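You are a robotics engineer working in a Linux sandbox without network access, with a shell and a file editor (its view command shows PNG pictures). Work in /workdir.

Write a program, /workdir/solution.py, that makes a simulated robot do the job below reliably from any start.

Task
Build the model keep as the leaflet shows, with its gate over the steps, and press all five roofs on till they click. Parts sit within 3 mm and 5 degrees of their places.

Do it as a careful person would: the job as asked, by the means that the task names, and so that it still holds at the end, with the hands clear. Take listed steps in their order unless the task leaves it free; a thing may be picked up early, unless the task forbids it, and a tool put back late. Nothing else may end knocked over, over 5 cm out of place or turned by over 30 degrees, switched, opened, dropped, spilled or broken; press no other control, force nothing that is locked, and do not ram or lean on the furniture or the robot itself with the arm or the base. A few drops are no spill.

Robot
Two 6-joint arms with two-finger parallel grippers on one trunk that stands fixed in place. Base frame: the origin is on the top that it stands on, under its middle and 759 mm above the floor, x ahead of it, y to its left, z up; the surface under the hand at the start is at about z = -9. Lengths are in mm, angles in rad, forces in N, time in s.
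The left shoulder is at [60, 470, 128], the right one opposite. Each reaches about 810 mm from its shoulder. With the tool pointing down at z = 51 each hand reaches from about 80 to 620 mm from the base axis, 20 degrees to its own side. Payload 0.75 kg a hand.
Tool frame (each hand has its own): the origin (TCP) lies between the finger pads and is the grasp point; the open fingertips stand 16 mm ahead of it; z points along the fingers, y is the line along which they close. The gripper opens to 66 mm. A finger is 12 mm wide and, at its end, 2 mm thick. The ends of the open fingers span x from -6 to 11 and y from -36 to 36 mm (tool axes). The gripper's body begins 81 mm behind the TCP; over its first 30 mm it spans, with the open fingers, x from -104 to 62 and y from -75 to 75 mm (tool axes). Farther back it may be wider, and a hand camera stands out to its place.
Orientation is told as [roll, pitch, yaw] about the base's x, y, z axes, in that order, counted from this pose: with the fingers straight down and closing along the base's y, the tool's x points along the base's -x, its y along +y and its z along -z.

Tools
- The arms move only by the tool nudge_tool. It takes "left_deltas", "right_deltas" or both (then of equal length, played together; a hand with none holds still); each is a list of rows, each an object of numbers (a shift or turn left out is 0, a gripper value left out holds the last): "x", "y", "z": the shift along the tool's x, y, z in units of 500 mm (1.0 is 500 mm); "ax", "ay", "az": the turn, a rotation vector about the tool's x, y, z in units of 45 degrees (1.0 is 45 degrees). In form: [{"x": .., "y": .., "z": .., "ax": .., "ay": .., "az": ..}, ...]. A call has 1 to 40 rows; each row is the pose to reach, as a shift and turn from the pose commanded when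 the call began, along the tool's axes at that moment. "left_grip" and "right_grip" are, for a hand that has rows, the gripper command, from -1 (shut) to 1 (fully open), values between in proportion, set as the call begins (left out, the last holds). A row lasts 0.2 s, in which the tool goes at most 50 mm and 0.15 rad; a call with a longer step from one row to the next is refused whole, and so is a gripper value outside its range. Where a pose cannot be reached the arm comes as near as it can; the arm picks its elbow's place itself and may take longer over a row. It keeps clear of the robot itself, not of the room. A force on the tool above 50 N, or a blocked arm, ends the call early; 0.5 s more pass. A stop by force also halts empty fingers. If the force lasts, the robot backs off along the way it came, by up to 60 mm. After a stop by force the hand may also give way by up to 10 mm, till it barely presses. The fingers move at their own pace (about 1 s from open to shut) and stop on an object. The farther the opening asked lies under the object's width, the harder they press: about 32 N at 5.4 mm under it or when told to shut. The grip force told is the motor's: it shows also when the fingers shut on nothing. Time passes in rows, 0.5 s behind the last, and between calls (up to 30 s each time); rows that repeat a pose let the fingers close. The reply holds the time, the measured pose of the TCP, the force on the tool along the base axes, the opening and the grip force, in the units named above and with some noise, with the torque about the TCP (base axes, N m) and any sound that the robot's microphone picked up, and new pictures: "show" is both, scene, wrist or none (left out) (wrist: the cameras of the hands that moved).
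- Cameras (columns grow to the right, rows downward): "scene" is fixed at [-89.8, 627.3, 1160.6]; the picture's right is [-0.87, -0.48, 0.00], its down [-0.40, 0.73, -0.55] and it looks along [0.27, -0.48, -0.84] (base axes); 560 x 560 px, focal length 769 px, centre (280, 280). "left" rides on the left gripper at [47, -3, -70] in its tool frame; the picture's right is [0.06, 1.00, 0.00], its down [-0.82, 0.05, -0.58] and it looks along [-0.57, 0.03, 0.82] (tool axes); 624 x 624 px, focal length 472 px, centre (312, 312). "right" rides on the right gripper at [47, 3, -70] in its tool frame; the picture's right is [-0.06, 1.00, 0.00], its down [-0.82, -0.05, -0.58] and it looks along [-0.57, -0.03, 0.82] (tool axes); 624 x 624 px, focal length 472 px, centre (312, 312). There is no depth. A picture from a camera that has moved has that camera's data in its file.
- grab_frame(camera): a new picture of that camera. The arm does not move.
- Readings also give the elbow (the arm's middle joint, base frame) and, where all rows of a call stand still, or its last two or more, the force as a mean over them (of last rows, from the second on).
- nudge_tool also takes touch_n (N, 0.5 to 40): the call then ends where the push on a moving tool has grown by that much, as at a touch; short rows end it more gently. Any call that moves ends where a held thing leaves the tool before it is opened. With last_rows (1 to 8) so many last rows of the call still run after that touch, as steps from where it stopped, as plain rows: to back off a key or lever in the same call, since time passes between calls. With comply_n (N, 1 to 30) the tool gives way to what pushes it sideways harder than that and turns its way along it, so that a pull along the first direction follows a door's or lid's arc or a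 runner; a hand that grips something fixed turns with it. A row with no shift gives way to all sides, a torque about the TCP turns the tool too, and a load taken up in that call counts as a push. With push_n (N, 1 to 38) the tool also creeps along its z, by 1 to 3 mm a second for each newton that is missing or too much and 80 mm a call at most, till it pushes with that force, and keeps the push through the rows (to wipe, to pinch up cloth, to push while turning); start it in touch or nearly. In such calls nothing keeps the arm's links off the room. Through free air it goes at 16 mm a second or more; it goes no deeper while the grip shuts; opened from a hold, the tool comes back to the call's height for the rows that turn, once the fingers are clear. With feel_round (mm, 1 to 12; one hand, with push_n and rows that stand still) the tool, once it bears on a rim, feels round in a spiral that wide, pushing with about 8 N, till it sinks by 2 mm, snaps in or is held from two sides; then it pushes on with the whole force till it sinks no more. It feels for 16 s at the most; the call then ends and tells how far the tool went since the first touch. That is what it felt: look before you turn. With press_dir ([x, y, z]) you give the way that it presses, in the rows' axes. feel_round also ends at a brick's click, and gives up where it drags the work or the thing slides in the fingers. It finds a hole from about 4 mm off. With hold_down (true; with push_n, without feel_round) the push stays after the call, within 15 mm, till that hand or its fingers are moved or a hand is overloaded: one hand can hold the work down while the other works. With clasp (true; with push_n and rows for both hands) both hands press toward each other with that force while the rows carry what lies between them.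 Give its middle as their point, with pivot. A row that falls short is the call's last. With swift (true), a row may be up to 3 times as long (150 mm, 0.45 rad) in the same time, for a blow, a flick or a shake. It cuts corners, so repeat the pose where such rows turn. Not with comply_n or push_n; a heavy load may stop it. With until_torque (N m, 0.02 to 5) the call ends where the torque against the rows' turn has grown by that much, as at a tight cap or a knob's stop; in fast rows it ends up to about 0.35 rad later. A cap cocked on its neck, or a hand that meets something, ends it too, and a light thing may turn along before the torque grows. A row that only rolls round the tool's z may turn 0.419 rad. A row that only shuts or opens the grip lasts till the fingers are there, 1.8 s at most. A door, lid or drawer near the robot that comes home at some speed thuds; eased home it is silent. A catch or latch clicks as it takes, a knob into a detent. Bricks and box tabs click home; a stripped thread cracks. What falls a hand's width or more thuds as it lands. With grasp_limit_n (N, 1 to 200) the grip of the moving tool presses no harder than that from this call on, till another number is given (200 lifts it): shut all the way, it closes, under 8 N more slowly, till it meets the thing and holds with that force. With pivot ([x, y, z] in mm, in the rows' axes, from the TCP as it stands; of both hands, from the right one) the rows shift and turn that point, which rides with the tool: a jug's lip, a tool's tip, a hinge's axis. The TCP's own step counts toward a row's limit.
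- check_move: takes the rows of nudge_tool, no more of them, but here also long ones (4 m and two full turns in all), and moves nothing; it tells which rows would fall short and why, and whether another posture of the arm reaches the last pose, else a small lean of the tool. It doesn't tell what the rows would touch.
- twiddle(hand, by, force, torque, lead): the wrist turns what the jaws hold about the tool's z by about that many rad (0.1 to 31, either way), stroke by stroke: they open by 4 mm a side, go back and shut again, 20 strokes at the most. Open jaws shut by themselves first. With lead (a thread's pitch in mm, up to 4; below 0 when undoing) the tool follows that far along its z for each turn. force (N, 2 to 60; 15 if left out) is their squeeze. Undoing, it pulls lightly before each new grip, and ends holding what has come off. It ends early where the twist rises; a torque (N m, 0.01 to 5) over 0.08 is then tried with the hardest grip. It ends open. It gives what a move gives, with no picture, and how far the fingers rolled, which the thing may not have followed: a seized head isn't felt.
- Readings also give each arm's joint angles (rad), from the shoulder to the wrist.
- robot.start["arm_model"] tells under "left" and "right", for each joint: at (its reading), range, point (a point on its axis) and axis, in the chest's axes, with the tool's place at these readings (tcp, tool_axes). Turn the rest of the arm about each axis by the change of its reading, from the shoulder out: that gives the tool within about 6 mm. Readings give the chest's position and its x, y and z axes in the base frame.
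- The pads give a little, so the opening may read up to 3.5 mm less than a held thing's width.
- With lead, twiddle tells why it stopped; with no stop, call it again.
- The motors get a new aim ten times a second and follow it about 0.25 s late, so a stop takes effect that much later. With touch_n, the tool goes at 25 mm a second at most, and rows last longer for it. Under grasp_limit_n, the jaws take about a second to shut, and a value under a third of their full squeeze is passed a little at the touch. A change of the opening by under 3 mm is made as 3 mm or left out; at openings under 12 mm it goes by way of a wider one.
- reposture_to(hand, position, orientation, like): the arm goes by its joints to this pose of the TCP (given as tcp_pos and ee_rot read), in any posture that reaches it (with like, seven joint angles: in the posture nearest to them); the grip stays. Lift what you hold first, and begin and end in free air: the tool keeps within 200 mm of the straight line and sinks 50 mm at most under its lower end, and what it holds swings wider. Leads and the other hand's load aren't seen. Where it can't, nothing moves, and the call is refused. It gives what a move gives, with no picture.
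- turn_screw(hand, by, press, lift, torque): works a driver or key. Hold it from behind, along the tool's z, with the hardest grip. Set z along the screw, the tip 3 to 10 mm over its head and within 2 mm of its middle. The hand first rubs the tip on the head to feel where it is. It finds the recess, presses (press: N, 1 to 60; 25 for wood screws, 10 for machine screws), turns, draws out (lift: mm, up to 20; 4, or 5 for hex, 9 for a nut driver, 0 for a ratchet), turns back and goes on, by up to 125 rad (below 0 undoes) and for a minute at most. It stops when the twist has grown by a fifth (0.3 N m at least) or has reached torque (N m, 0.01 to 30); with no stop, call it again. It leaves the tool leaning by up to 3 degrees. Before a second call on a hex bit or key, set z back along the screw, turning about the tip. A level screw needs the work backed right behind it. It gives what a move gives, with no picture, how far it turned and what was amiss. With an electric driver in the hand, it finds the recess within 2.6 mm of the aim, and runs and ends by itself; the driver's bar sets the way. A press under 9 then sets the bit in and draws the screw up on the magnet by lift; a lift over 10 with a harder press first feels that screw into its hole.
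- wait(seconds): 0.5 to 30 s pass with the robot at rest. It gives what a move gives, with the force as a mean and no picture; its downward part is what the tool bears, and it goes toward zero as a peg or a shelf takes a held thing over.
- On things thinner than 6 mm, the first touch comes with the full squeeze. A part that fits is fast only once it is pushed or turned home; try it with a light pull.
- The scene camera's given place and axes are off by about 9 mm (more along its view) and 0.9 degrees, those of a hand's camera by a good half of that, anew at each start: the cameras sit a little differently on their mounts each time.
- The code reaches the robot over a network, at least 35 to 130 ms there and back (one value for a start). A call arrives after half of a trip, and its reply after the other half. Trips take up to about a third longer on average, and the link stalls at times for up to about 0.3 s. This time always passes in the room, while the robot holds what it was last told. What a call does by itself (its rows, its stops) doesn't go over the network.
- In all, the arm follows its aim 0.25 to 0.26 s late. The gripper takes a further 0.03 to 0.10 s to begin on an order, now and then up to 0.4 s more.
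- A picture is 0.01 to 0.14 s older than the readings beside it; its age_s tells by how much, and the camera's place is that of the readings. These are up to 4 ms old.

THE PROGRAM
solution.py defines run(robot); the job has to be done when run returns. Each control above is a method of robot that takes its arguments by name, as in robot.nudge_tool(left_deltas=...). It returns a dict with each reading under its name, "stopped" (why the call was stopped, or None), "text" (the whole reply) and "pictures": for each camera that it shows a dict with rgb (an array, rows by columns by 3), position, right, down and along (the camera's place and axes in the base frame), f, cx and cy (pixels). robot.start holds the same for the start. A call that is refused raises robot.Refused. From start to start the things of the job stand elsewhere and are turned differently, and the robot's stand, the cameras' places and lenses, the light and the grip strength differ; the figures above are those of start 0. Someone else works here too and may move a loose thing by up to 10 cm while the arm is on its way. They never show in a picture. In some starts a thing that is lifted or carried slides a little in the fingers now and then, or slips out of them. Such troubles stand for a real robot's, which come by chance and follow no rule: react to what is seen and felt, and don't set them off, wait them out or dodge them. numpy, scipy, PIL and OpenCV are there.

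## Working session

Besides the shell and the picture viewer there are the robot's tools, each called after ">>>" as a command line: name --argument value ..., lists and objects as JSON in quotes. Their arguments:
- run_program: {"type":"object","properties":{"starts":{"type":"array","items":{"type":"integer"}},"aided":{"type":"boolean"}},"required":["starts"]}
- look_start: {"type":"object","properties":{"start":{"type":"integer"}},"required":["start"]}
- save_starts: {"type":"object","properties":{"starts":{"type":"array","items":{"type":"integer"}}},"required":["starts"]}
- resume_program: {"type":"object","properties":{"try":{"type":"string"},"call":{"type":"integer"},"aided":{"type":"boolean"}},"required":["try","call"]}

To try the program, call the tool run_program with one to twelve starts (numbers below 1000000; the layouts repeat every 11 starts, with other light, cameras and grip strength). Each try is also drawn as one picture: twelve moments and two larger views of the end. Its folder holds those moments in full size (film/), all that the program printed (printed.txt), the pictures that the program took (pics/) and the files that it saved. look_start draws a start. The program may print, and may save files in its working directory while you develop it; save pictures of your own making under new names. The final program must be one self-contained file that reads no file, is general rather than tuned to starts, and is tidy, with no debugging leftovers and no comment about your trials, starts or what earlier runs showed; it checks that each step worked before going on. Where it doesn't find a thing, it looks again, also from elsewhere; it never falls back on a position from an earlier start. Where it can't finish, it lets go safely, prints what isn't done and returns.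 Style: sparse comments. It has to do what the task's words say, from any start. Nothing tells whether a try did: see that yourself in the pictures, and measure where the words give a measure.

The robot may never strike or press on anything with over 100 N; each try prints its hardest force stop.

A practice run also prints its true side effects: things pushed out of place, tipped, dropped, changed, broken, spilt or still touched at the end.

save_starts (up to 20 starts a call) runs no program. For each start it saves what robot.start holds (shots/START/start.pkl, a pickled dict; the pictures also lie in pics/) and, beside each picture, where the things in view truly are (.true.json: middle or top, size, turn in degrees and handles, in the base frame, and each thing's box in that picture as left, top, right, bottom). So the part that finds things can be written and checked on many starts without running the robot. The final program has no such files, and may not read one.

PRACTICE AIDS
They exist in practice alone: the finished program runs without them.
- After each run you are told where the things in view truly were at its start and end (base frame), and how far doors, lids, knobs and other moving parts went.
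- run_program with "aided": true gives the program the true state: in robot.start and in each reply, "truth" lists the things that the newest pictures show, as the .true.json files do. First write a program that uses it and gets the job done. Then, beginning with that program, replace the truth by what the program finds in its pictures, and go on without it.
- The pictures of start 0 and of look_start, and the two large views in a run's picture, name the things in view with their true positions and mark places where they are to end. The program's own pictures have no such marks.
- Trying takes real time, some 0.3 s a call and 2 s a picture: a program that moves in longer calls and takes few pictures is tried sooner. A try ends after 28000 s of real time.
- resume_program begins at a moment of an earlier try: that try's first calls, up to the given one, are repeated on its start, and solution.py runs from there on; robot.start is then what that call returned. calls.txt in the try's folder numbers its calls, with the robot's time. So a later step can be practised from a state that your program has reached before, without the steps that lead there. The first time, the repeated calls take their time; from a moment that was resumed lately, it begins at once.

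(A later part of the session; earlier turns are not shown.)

View /workdir/pics/c.png

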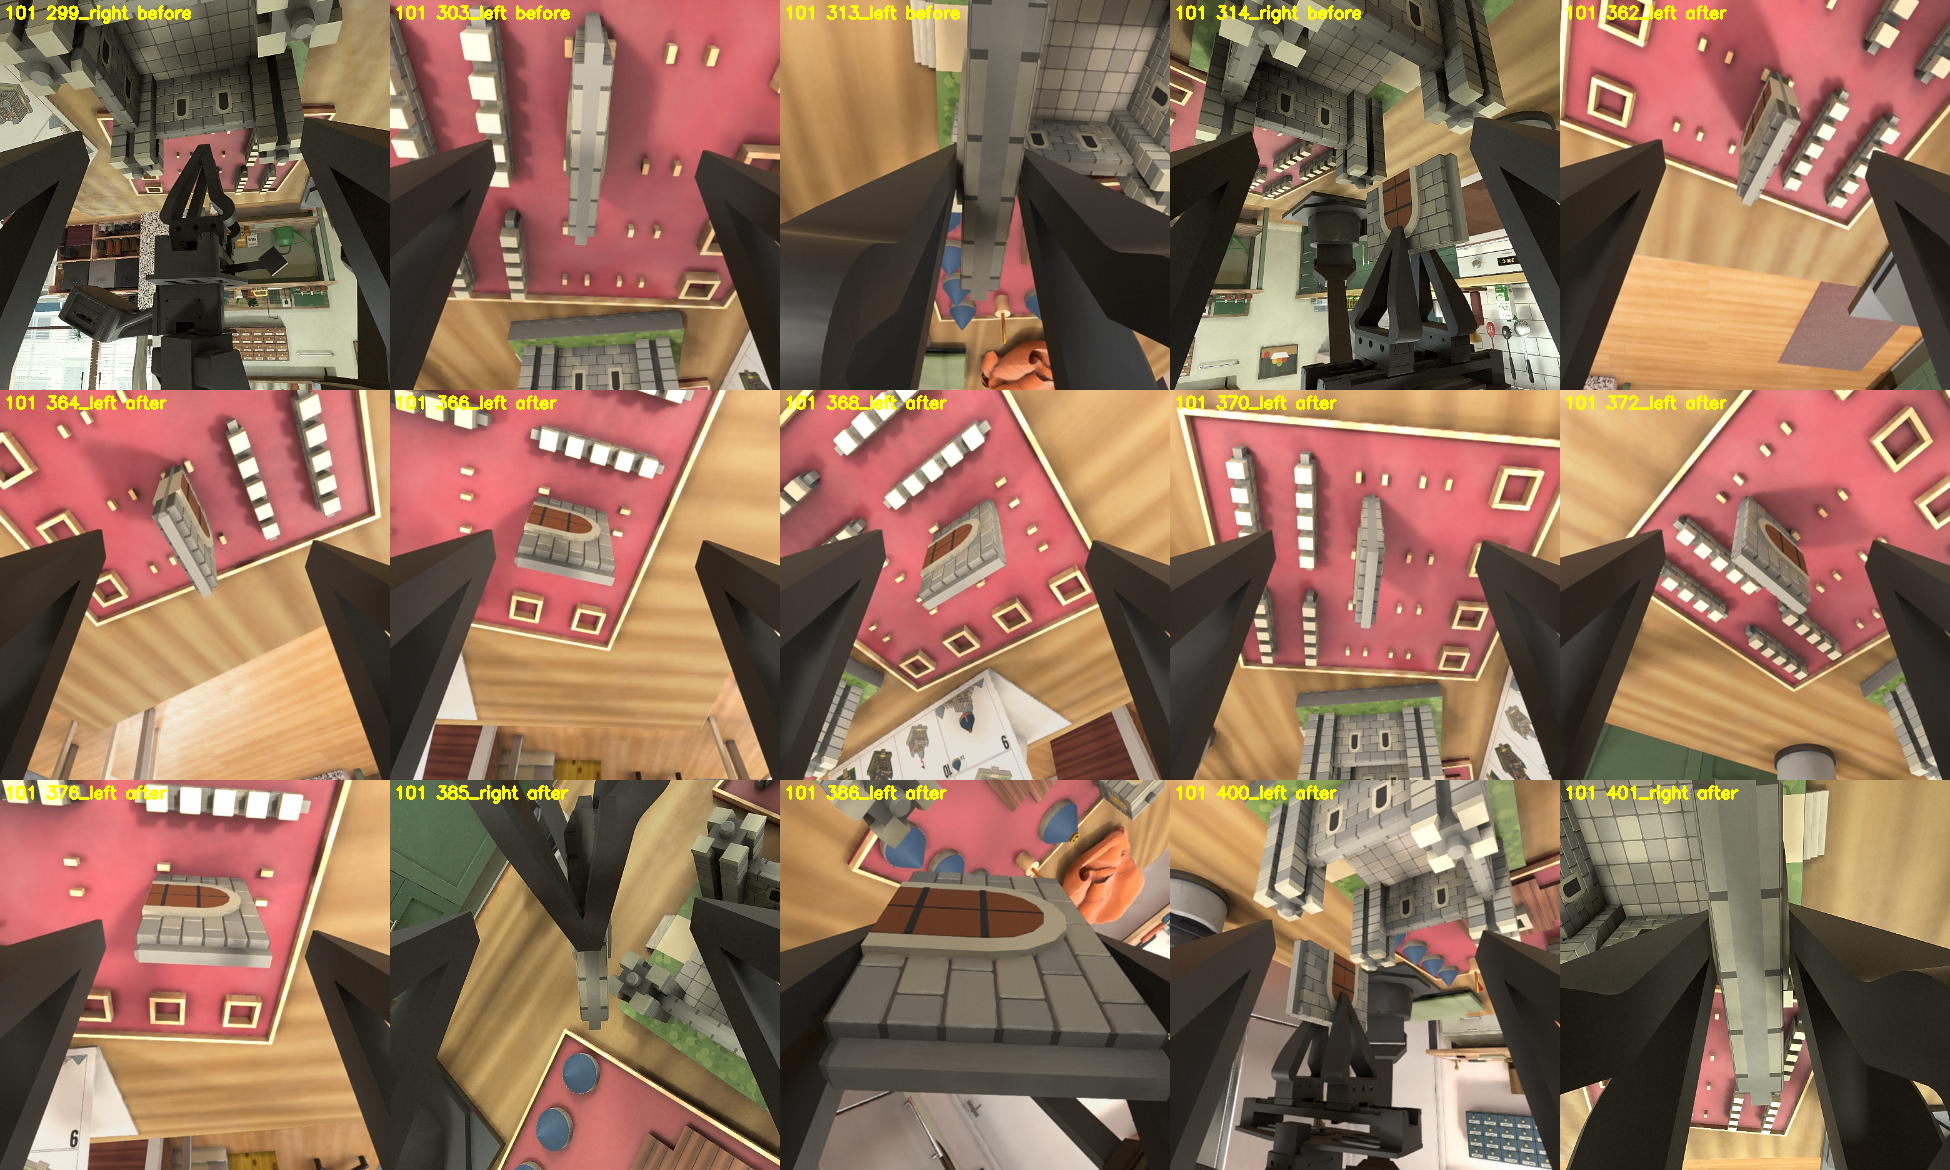

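View /workdir/pics/d.png

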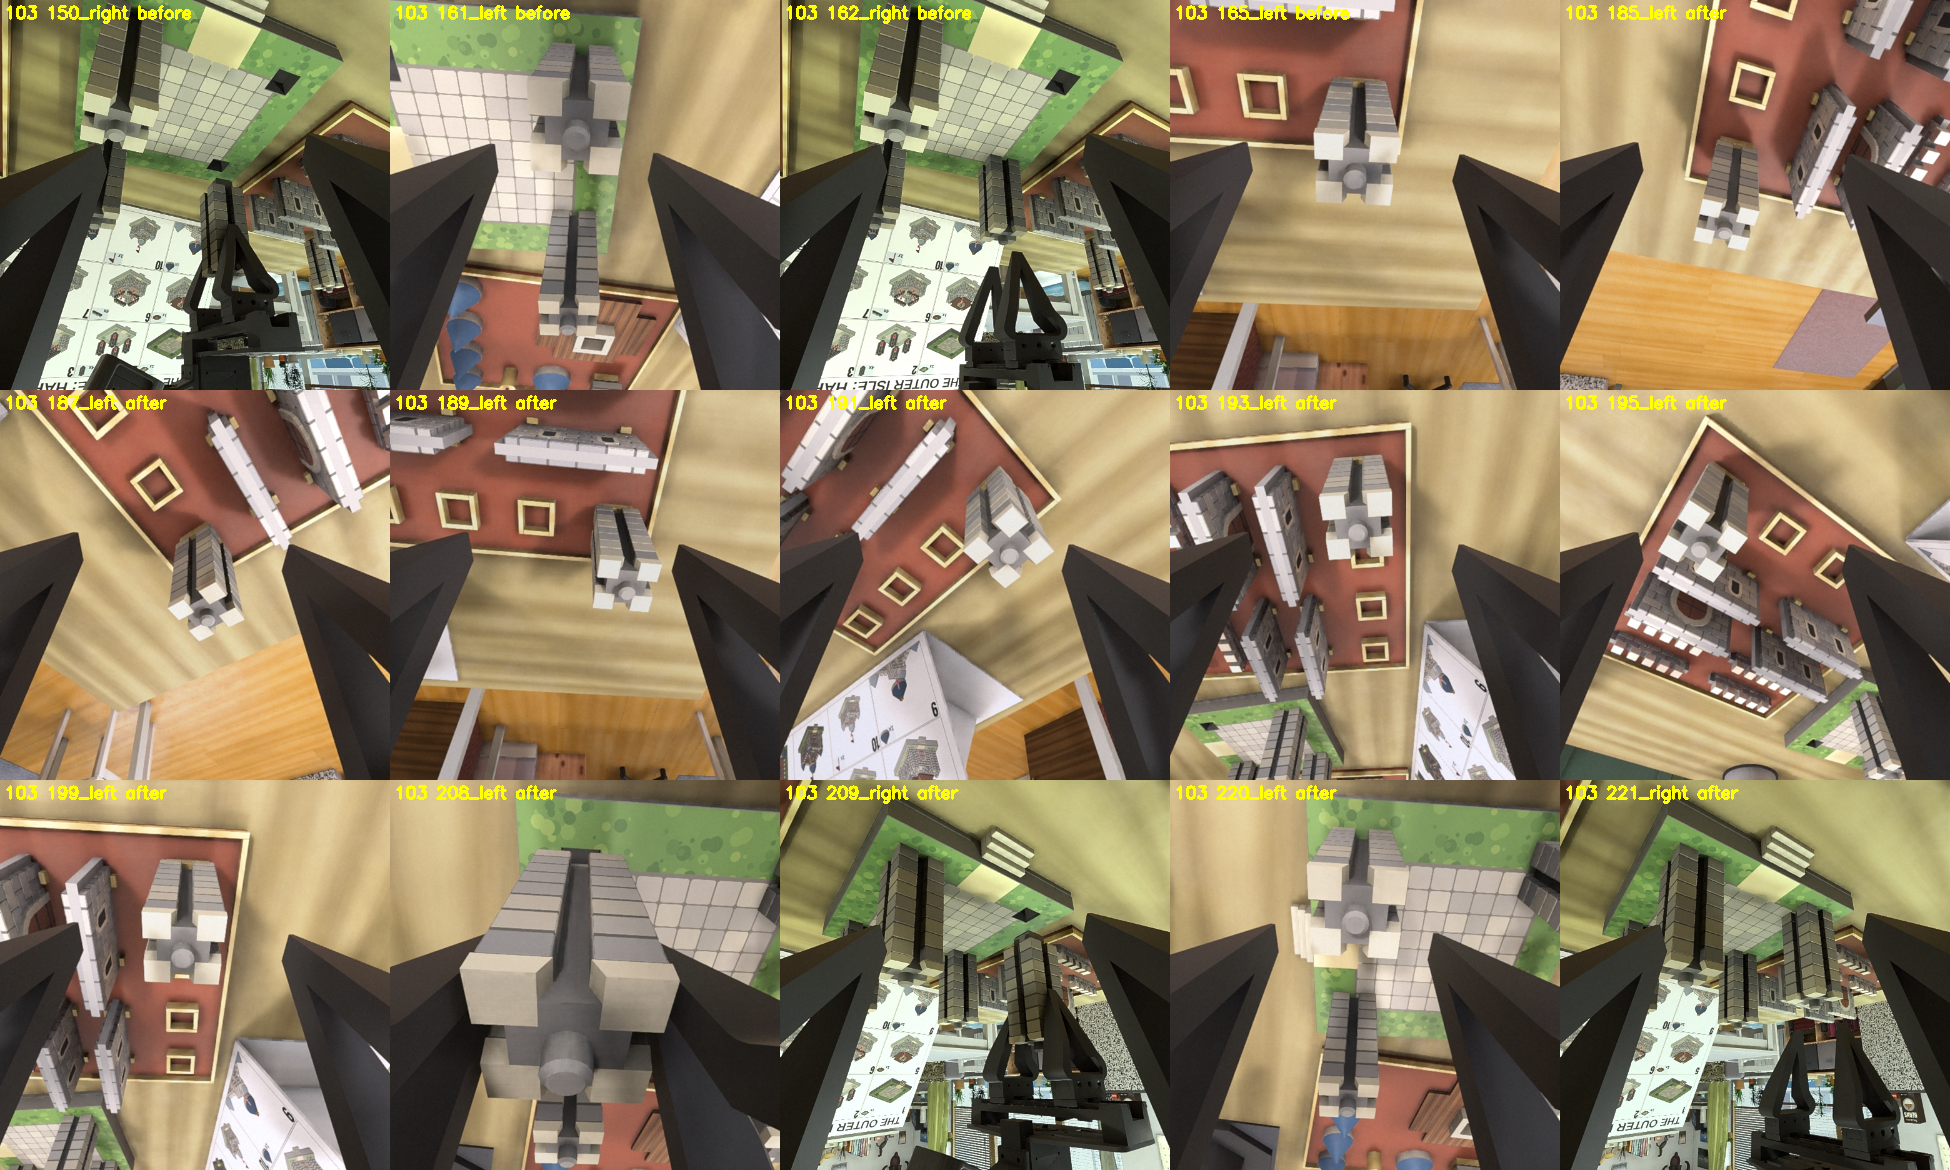

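View /workdir/pics/e.png

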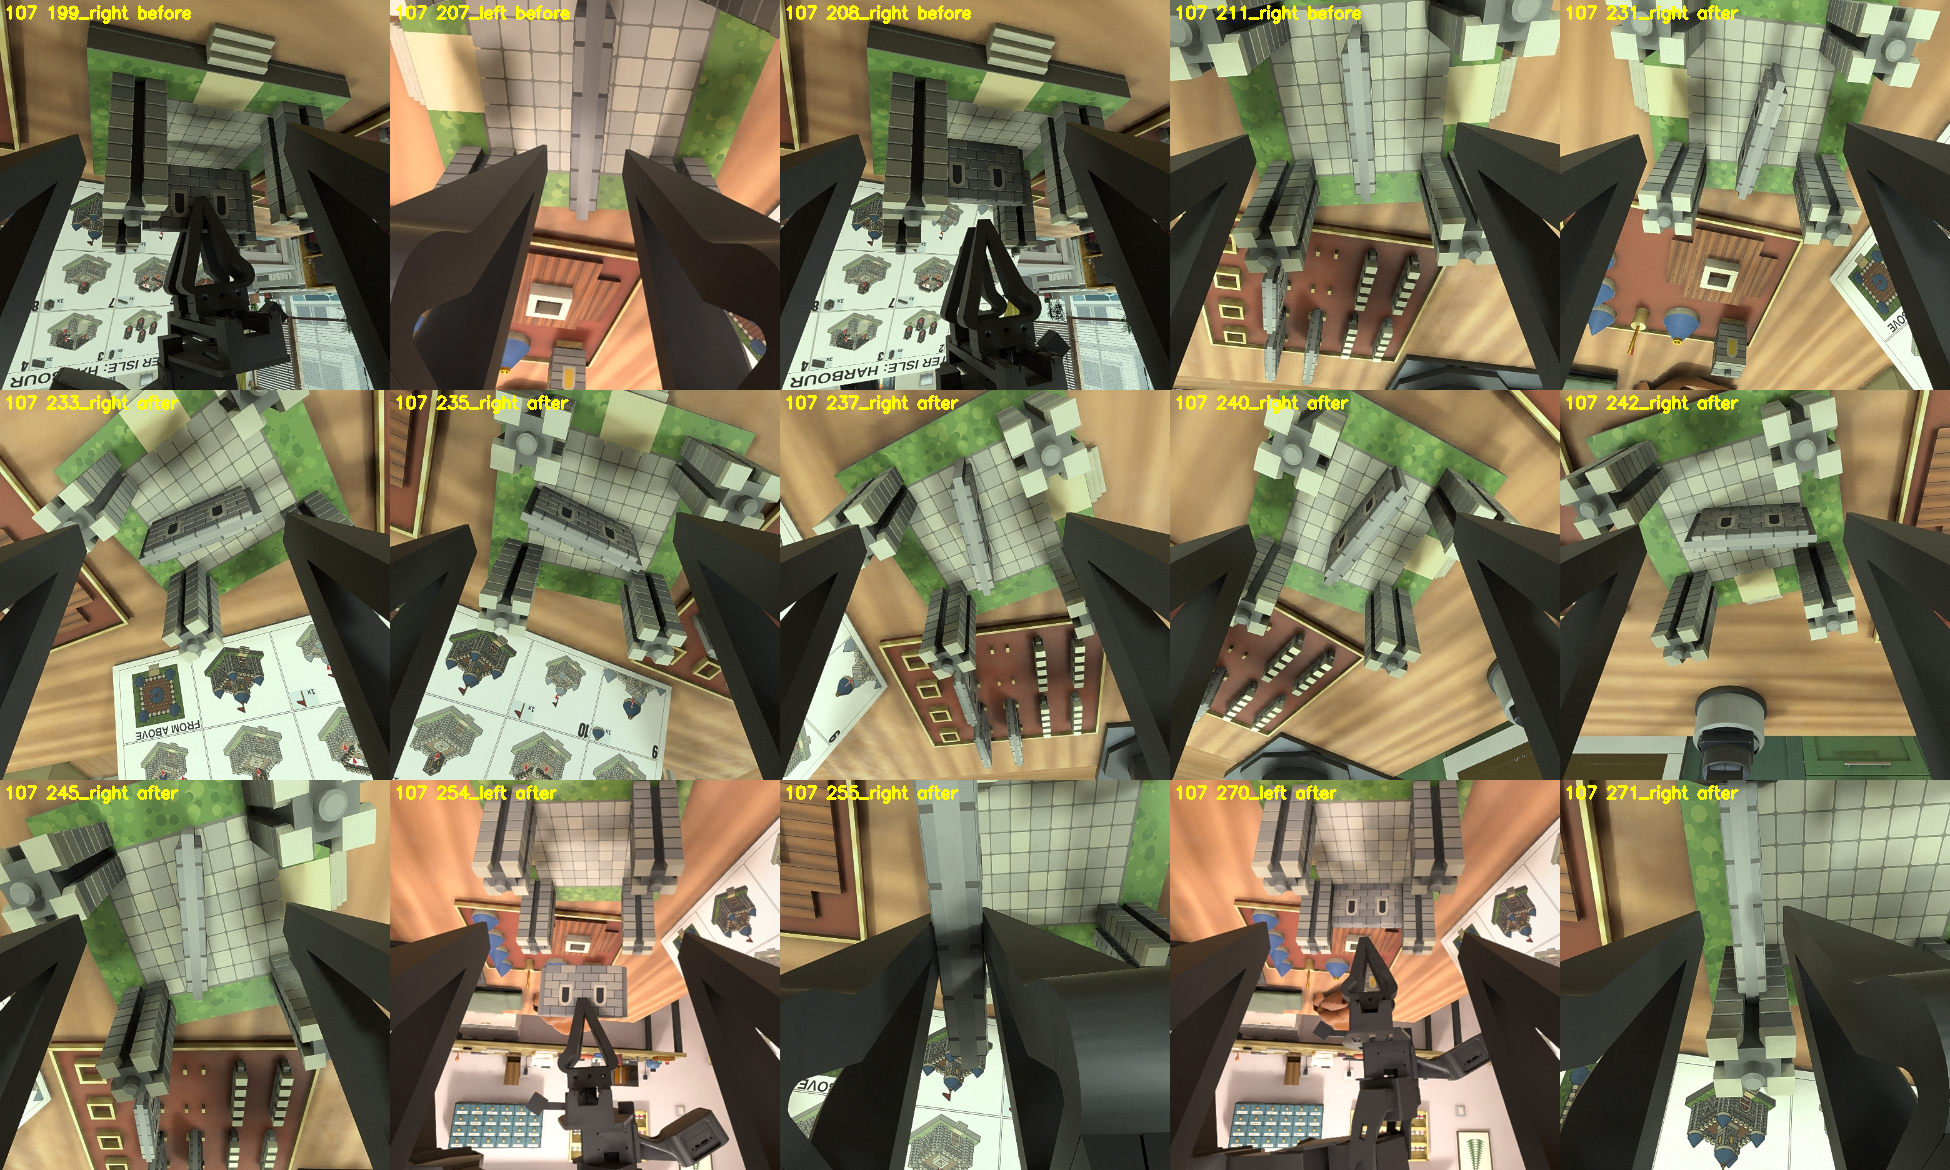

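View /workdir/pics/f.png

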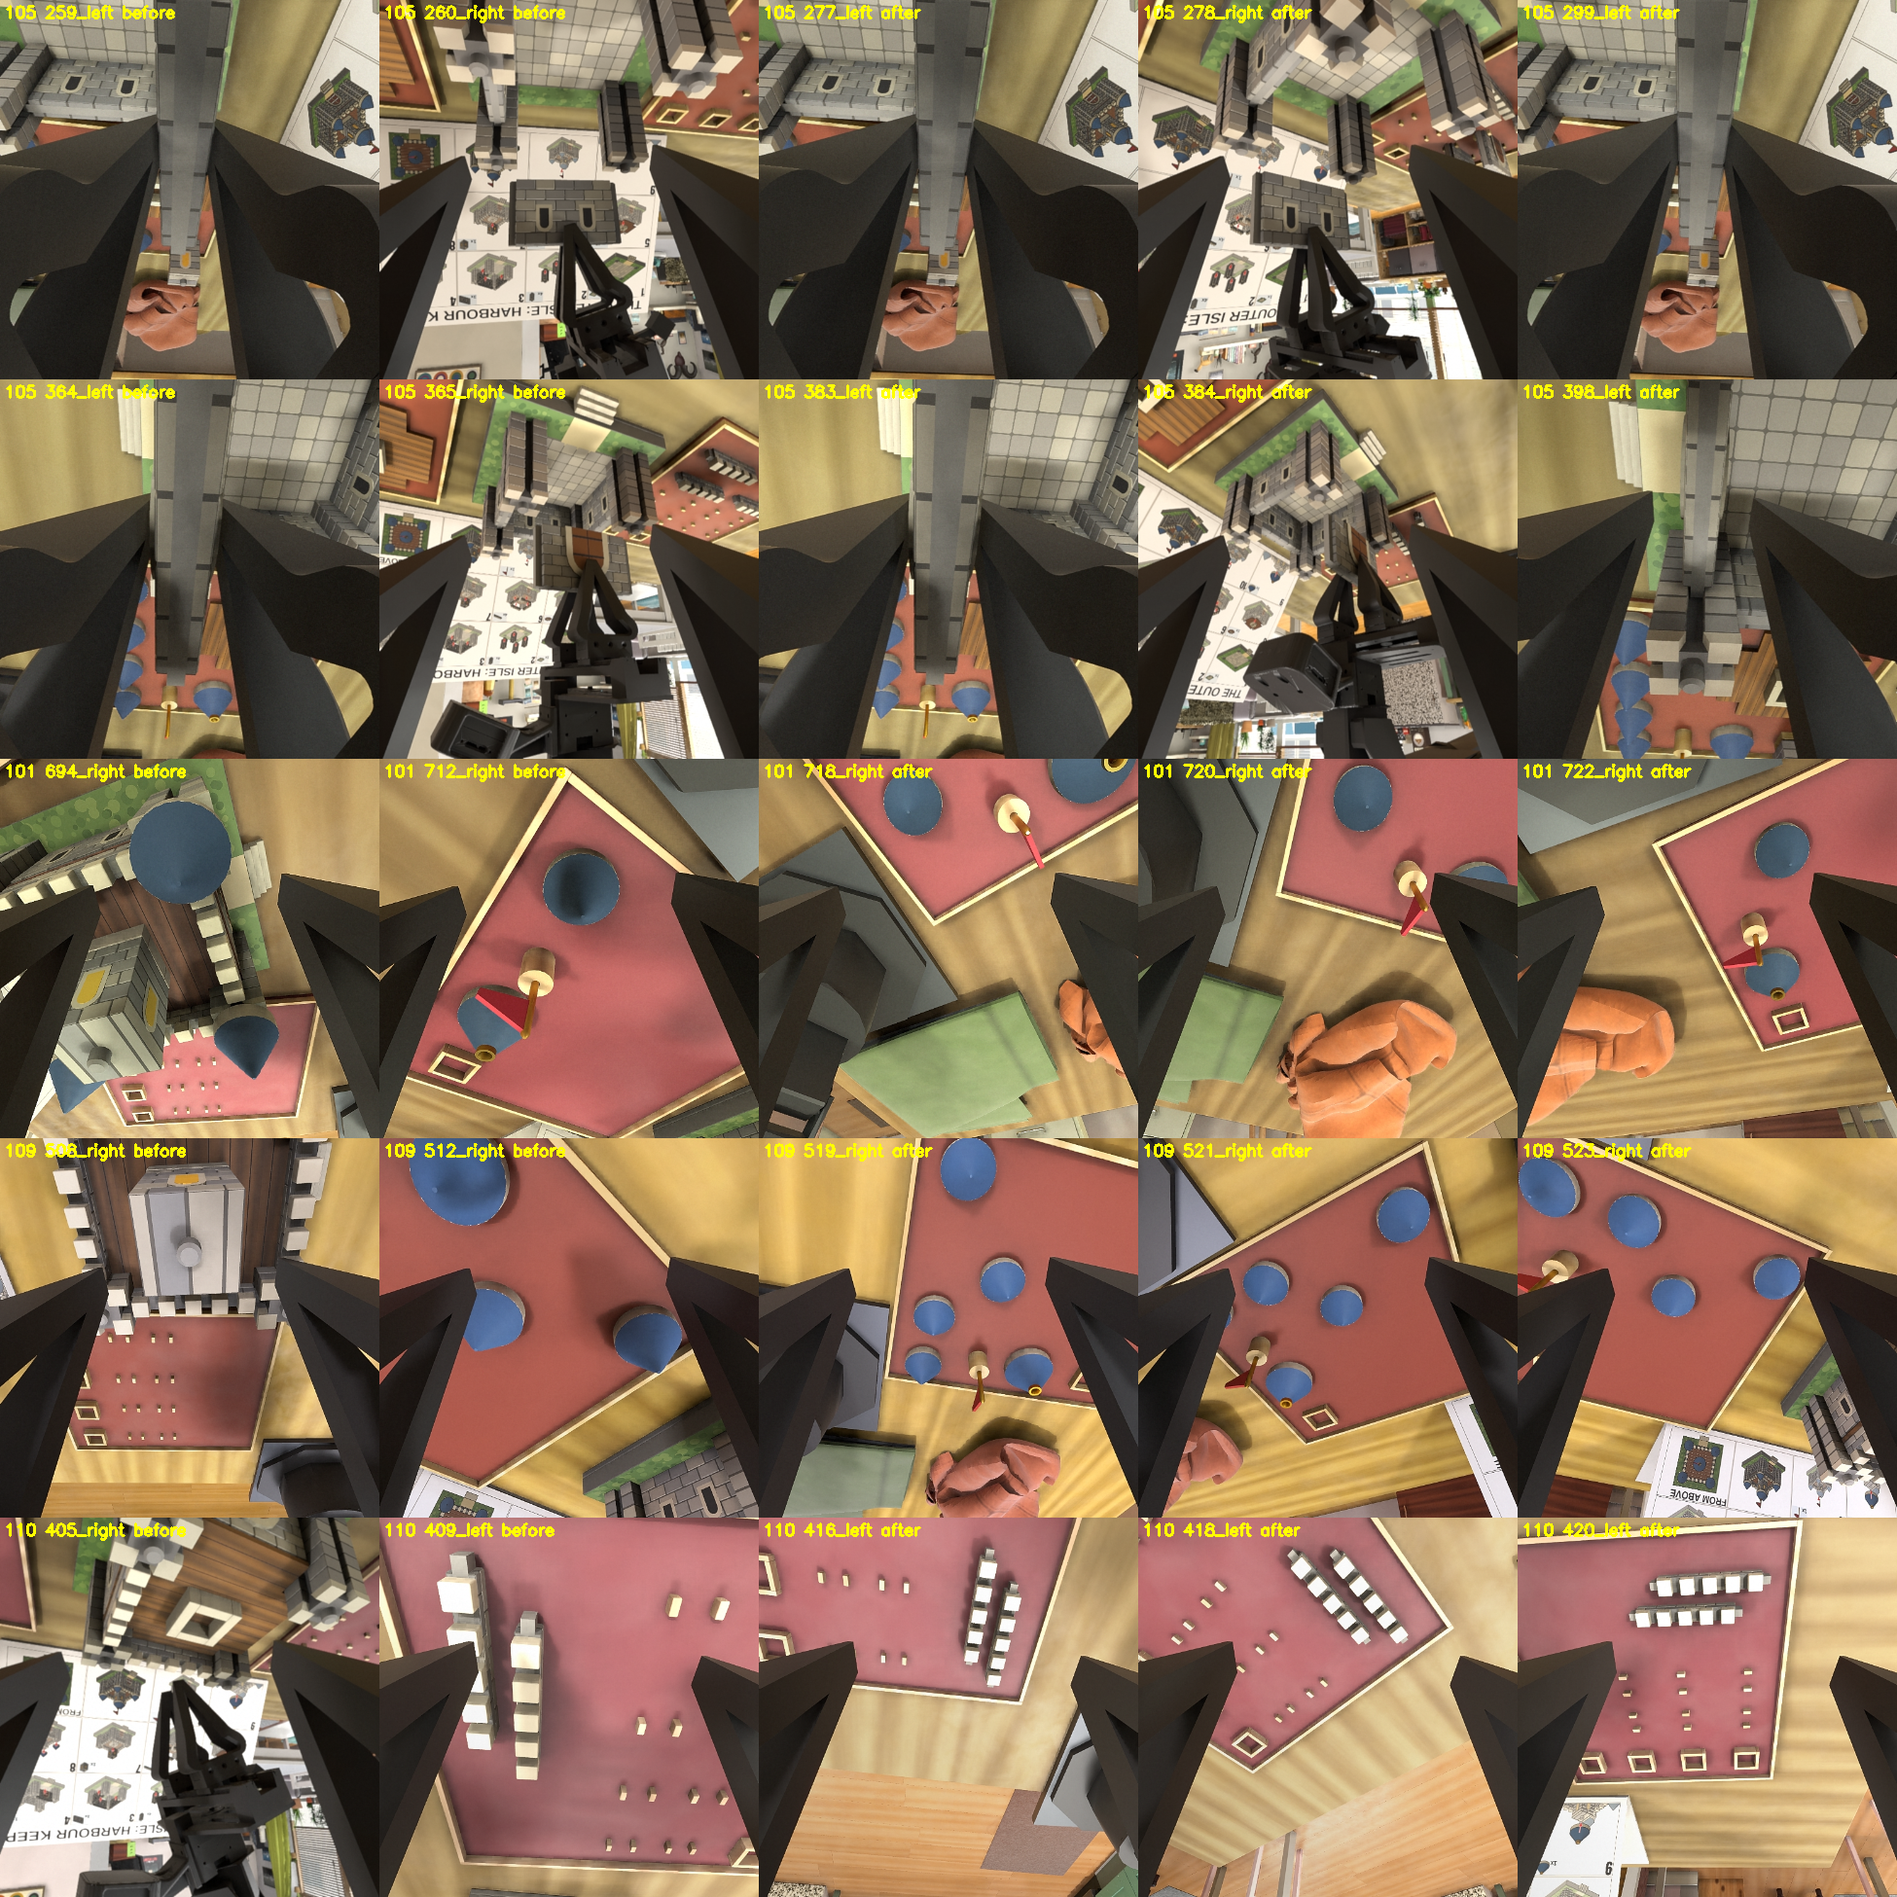

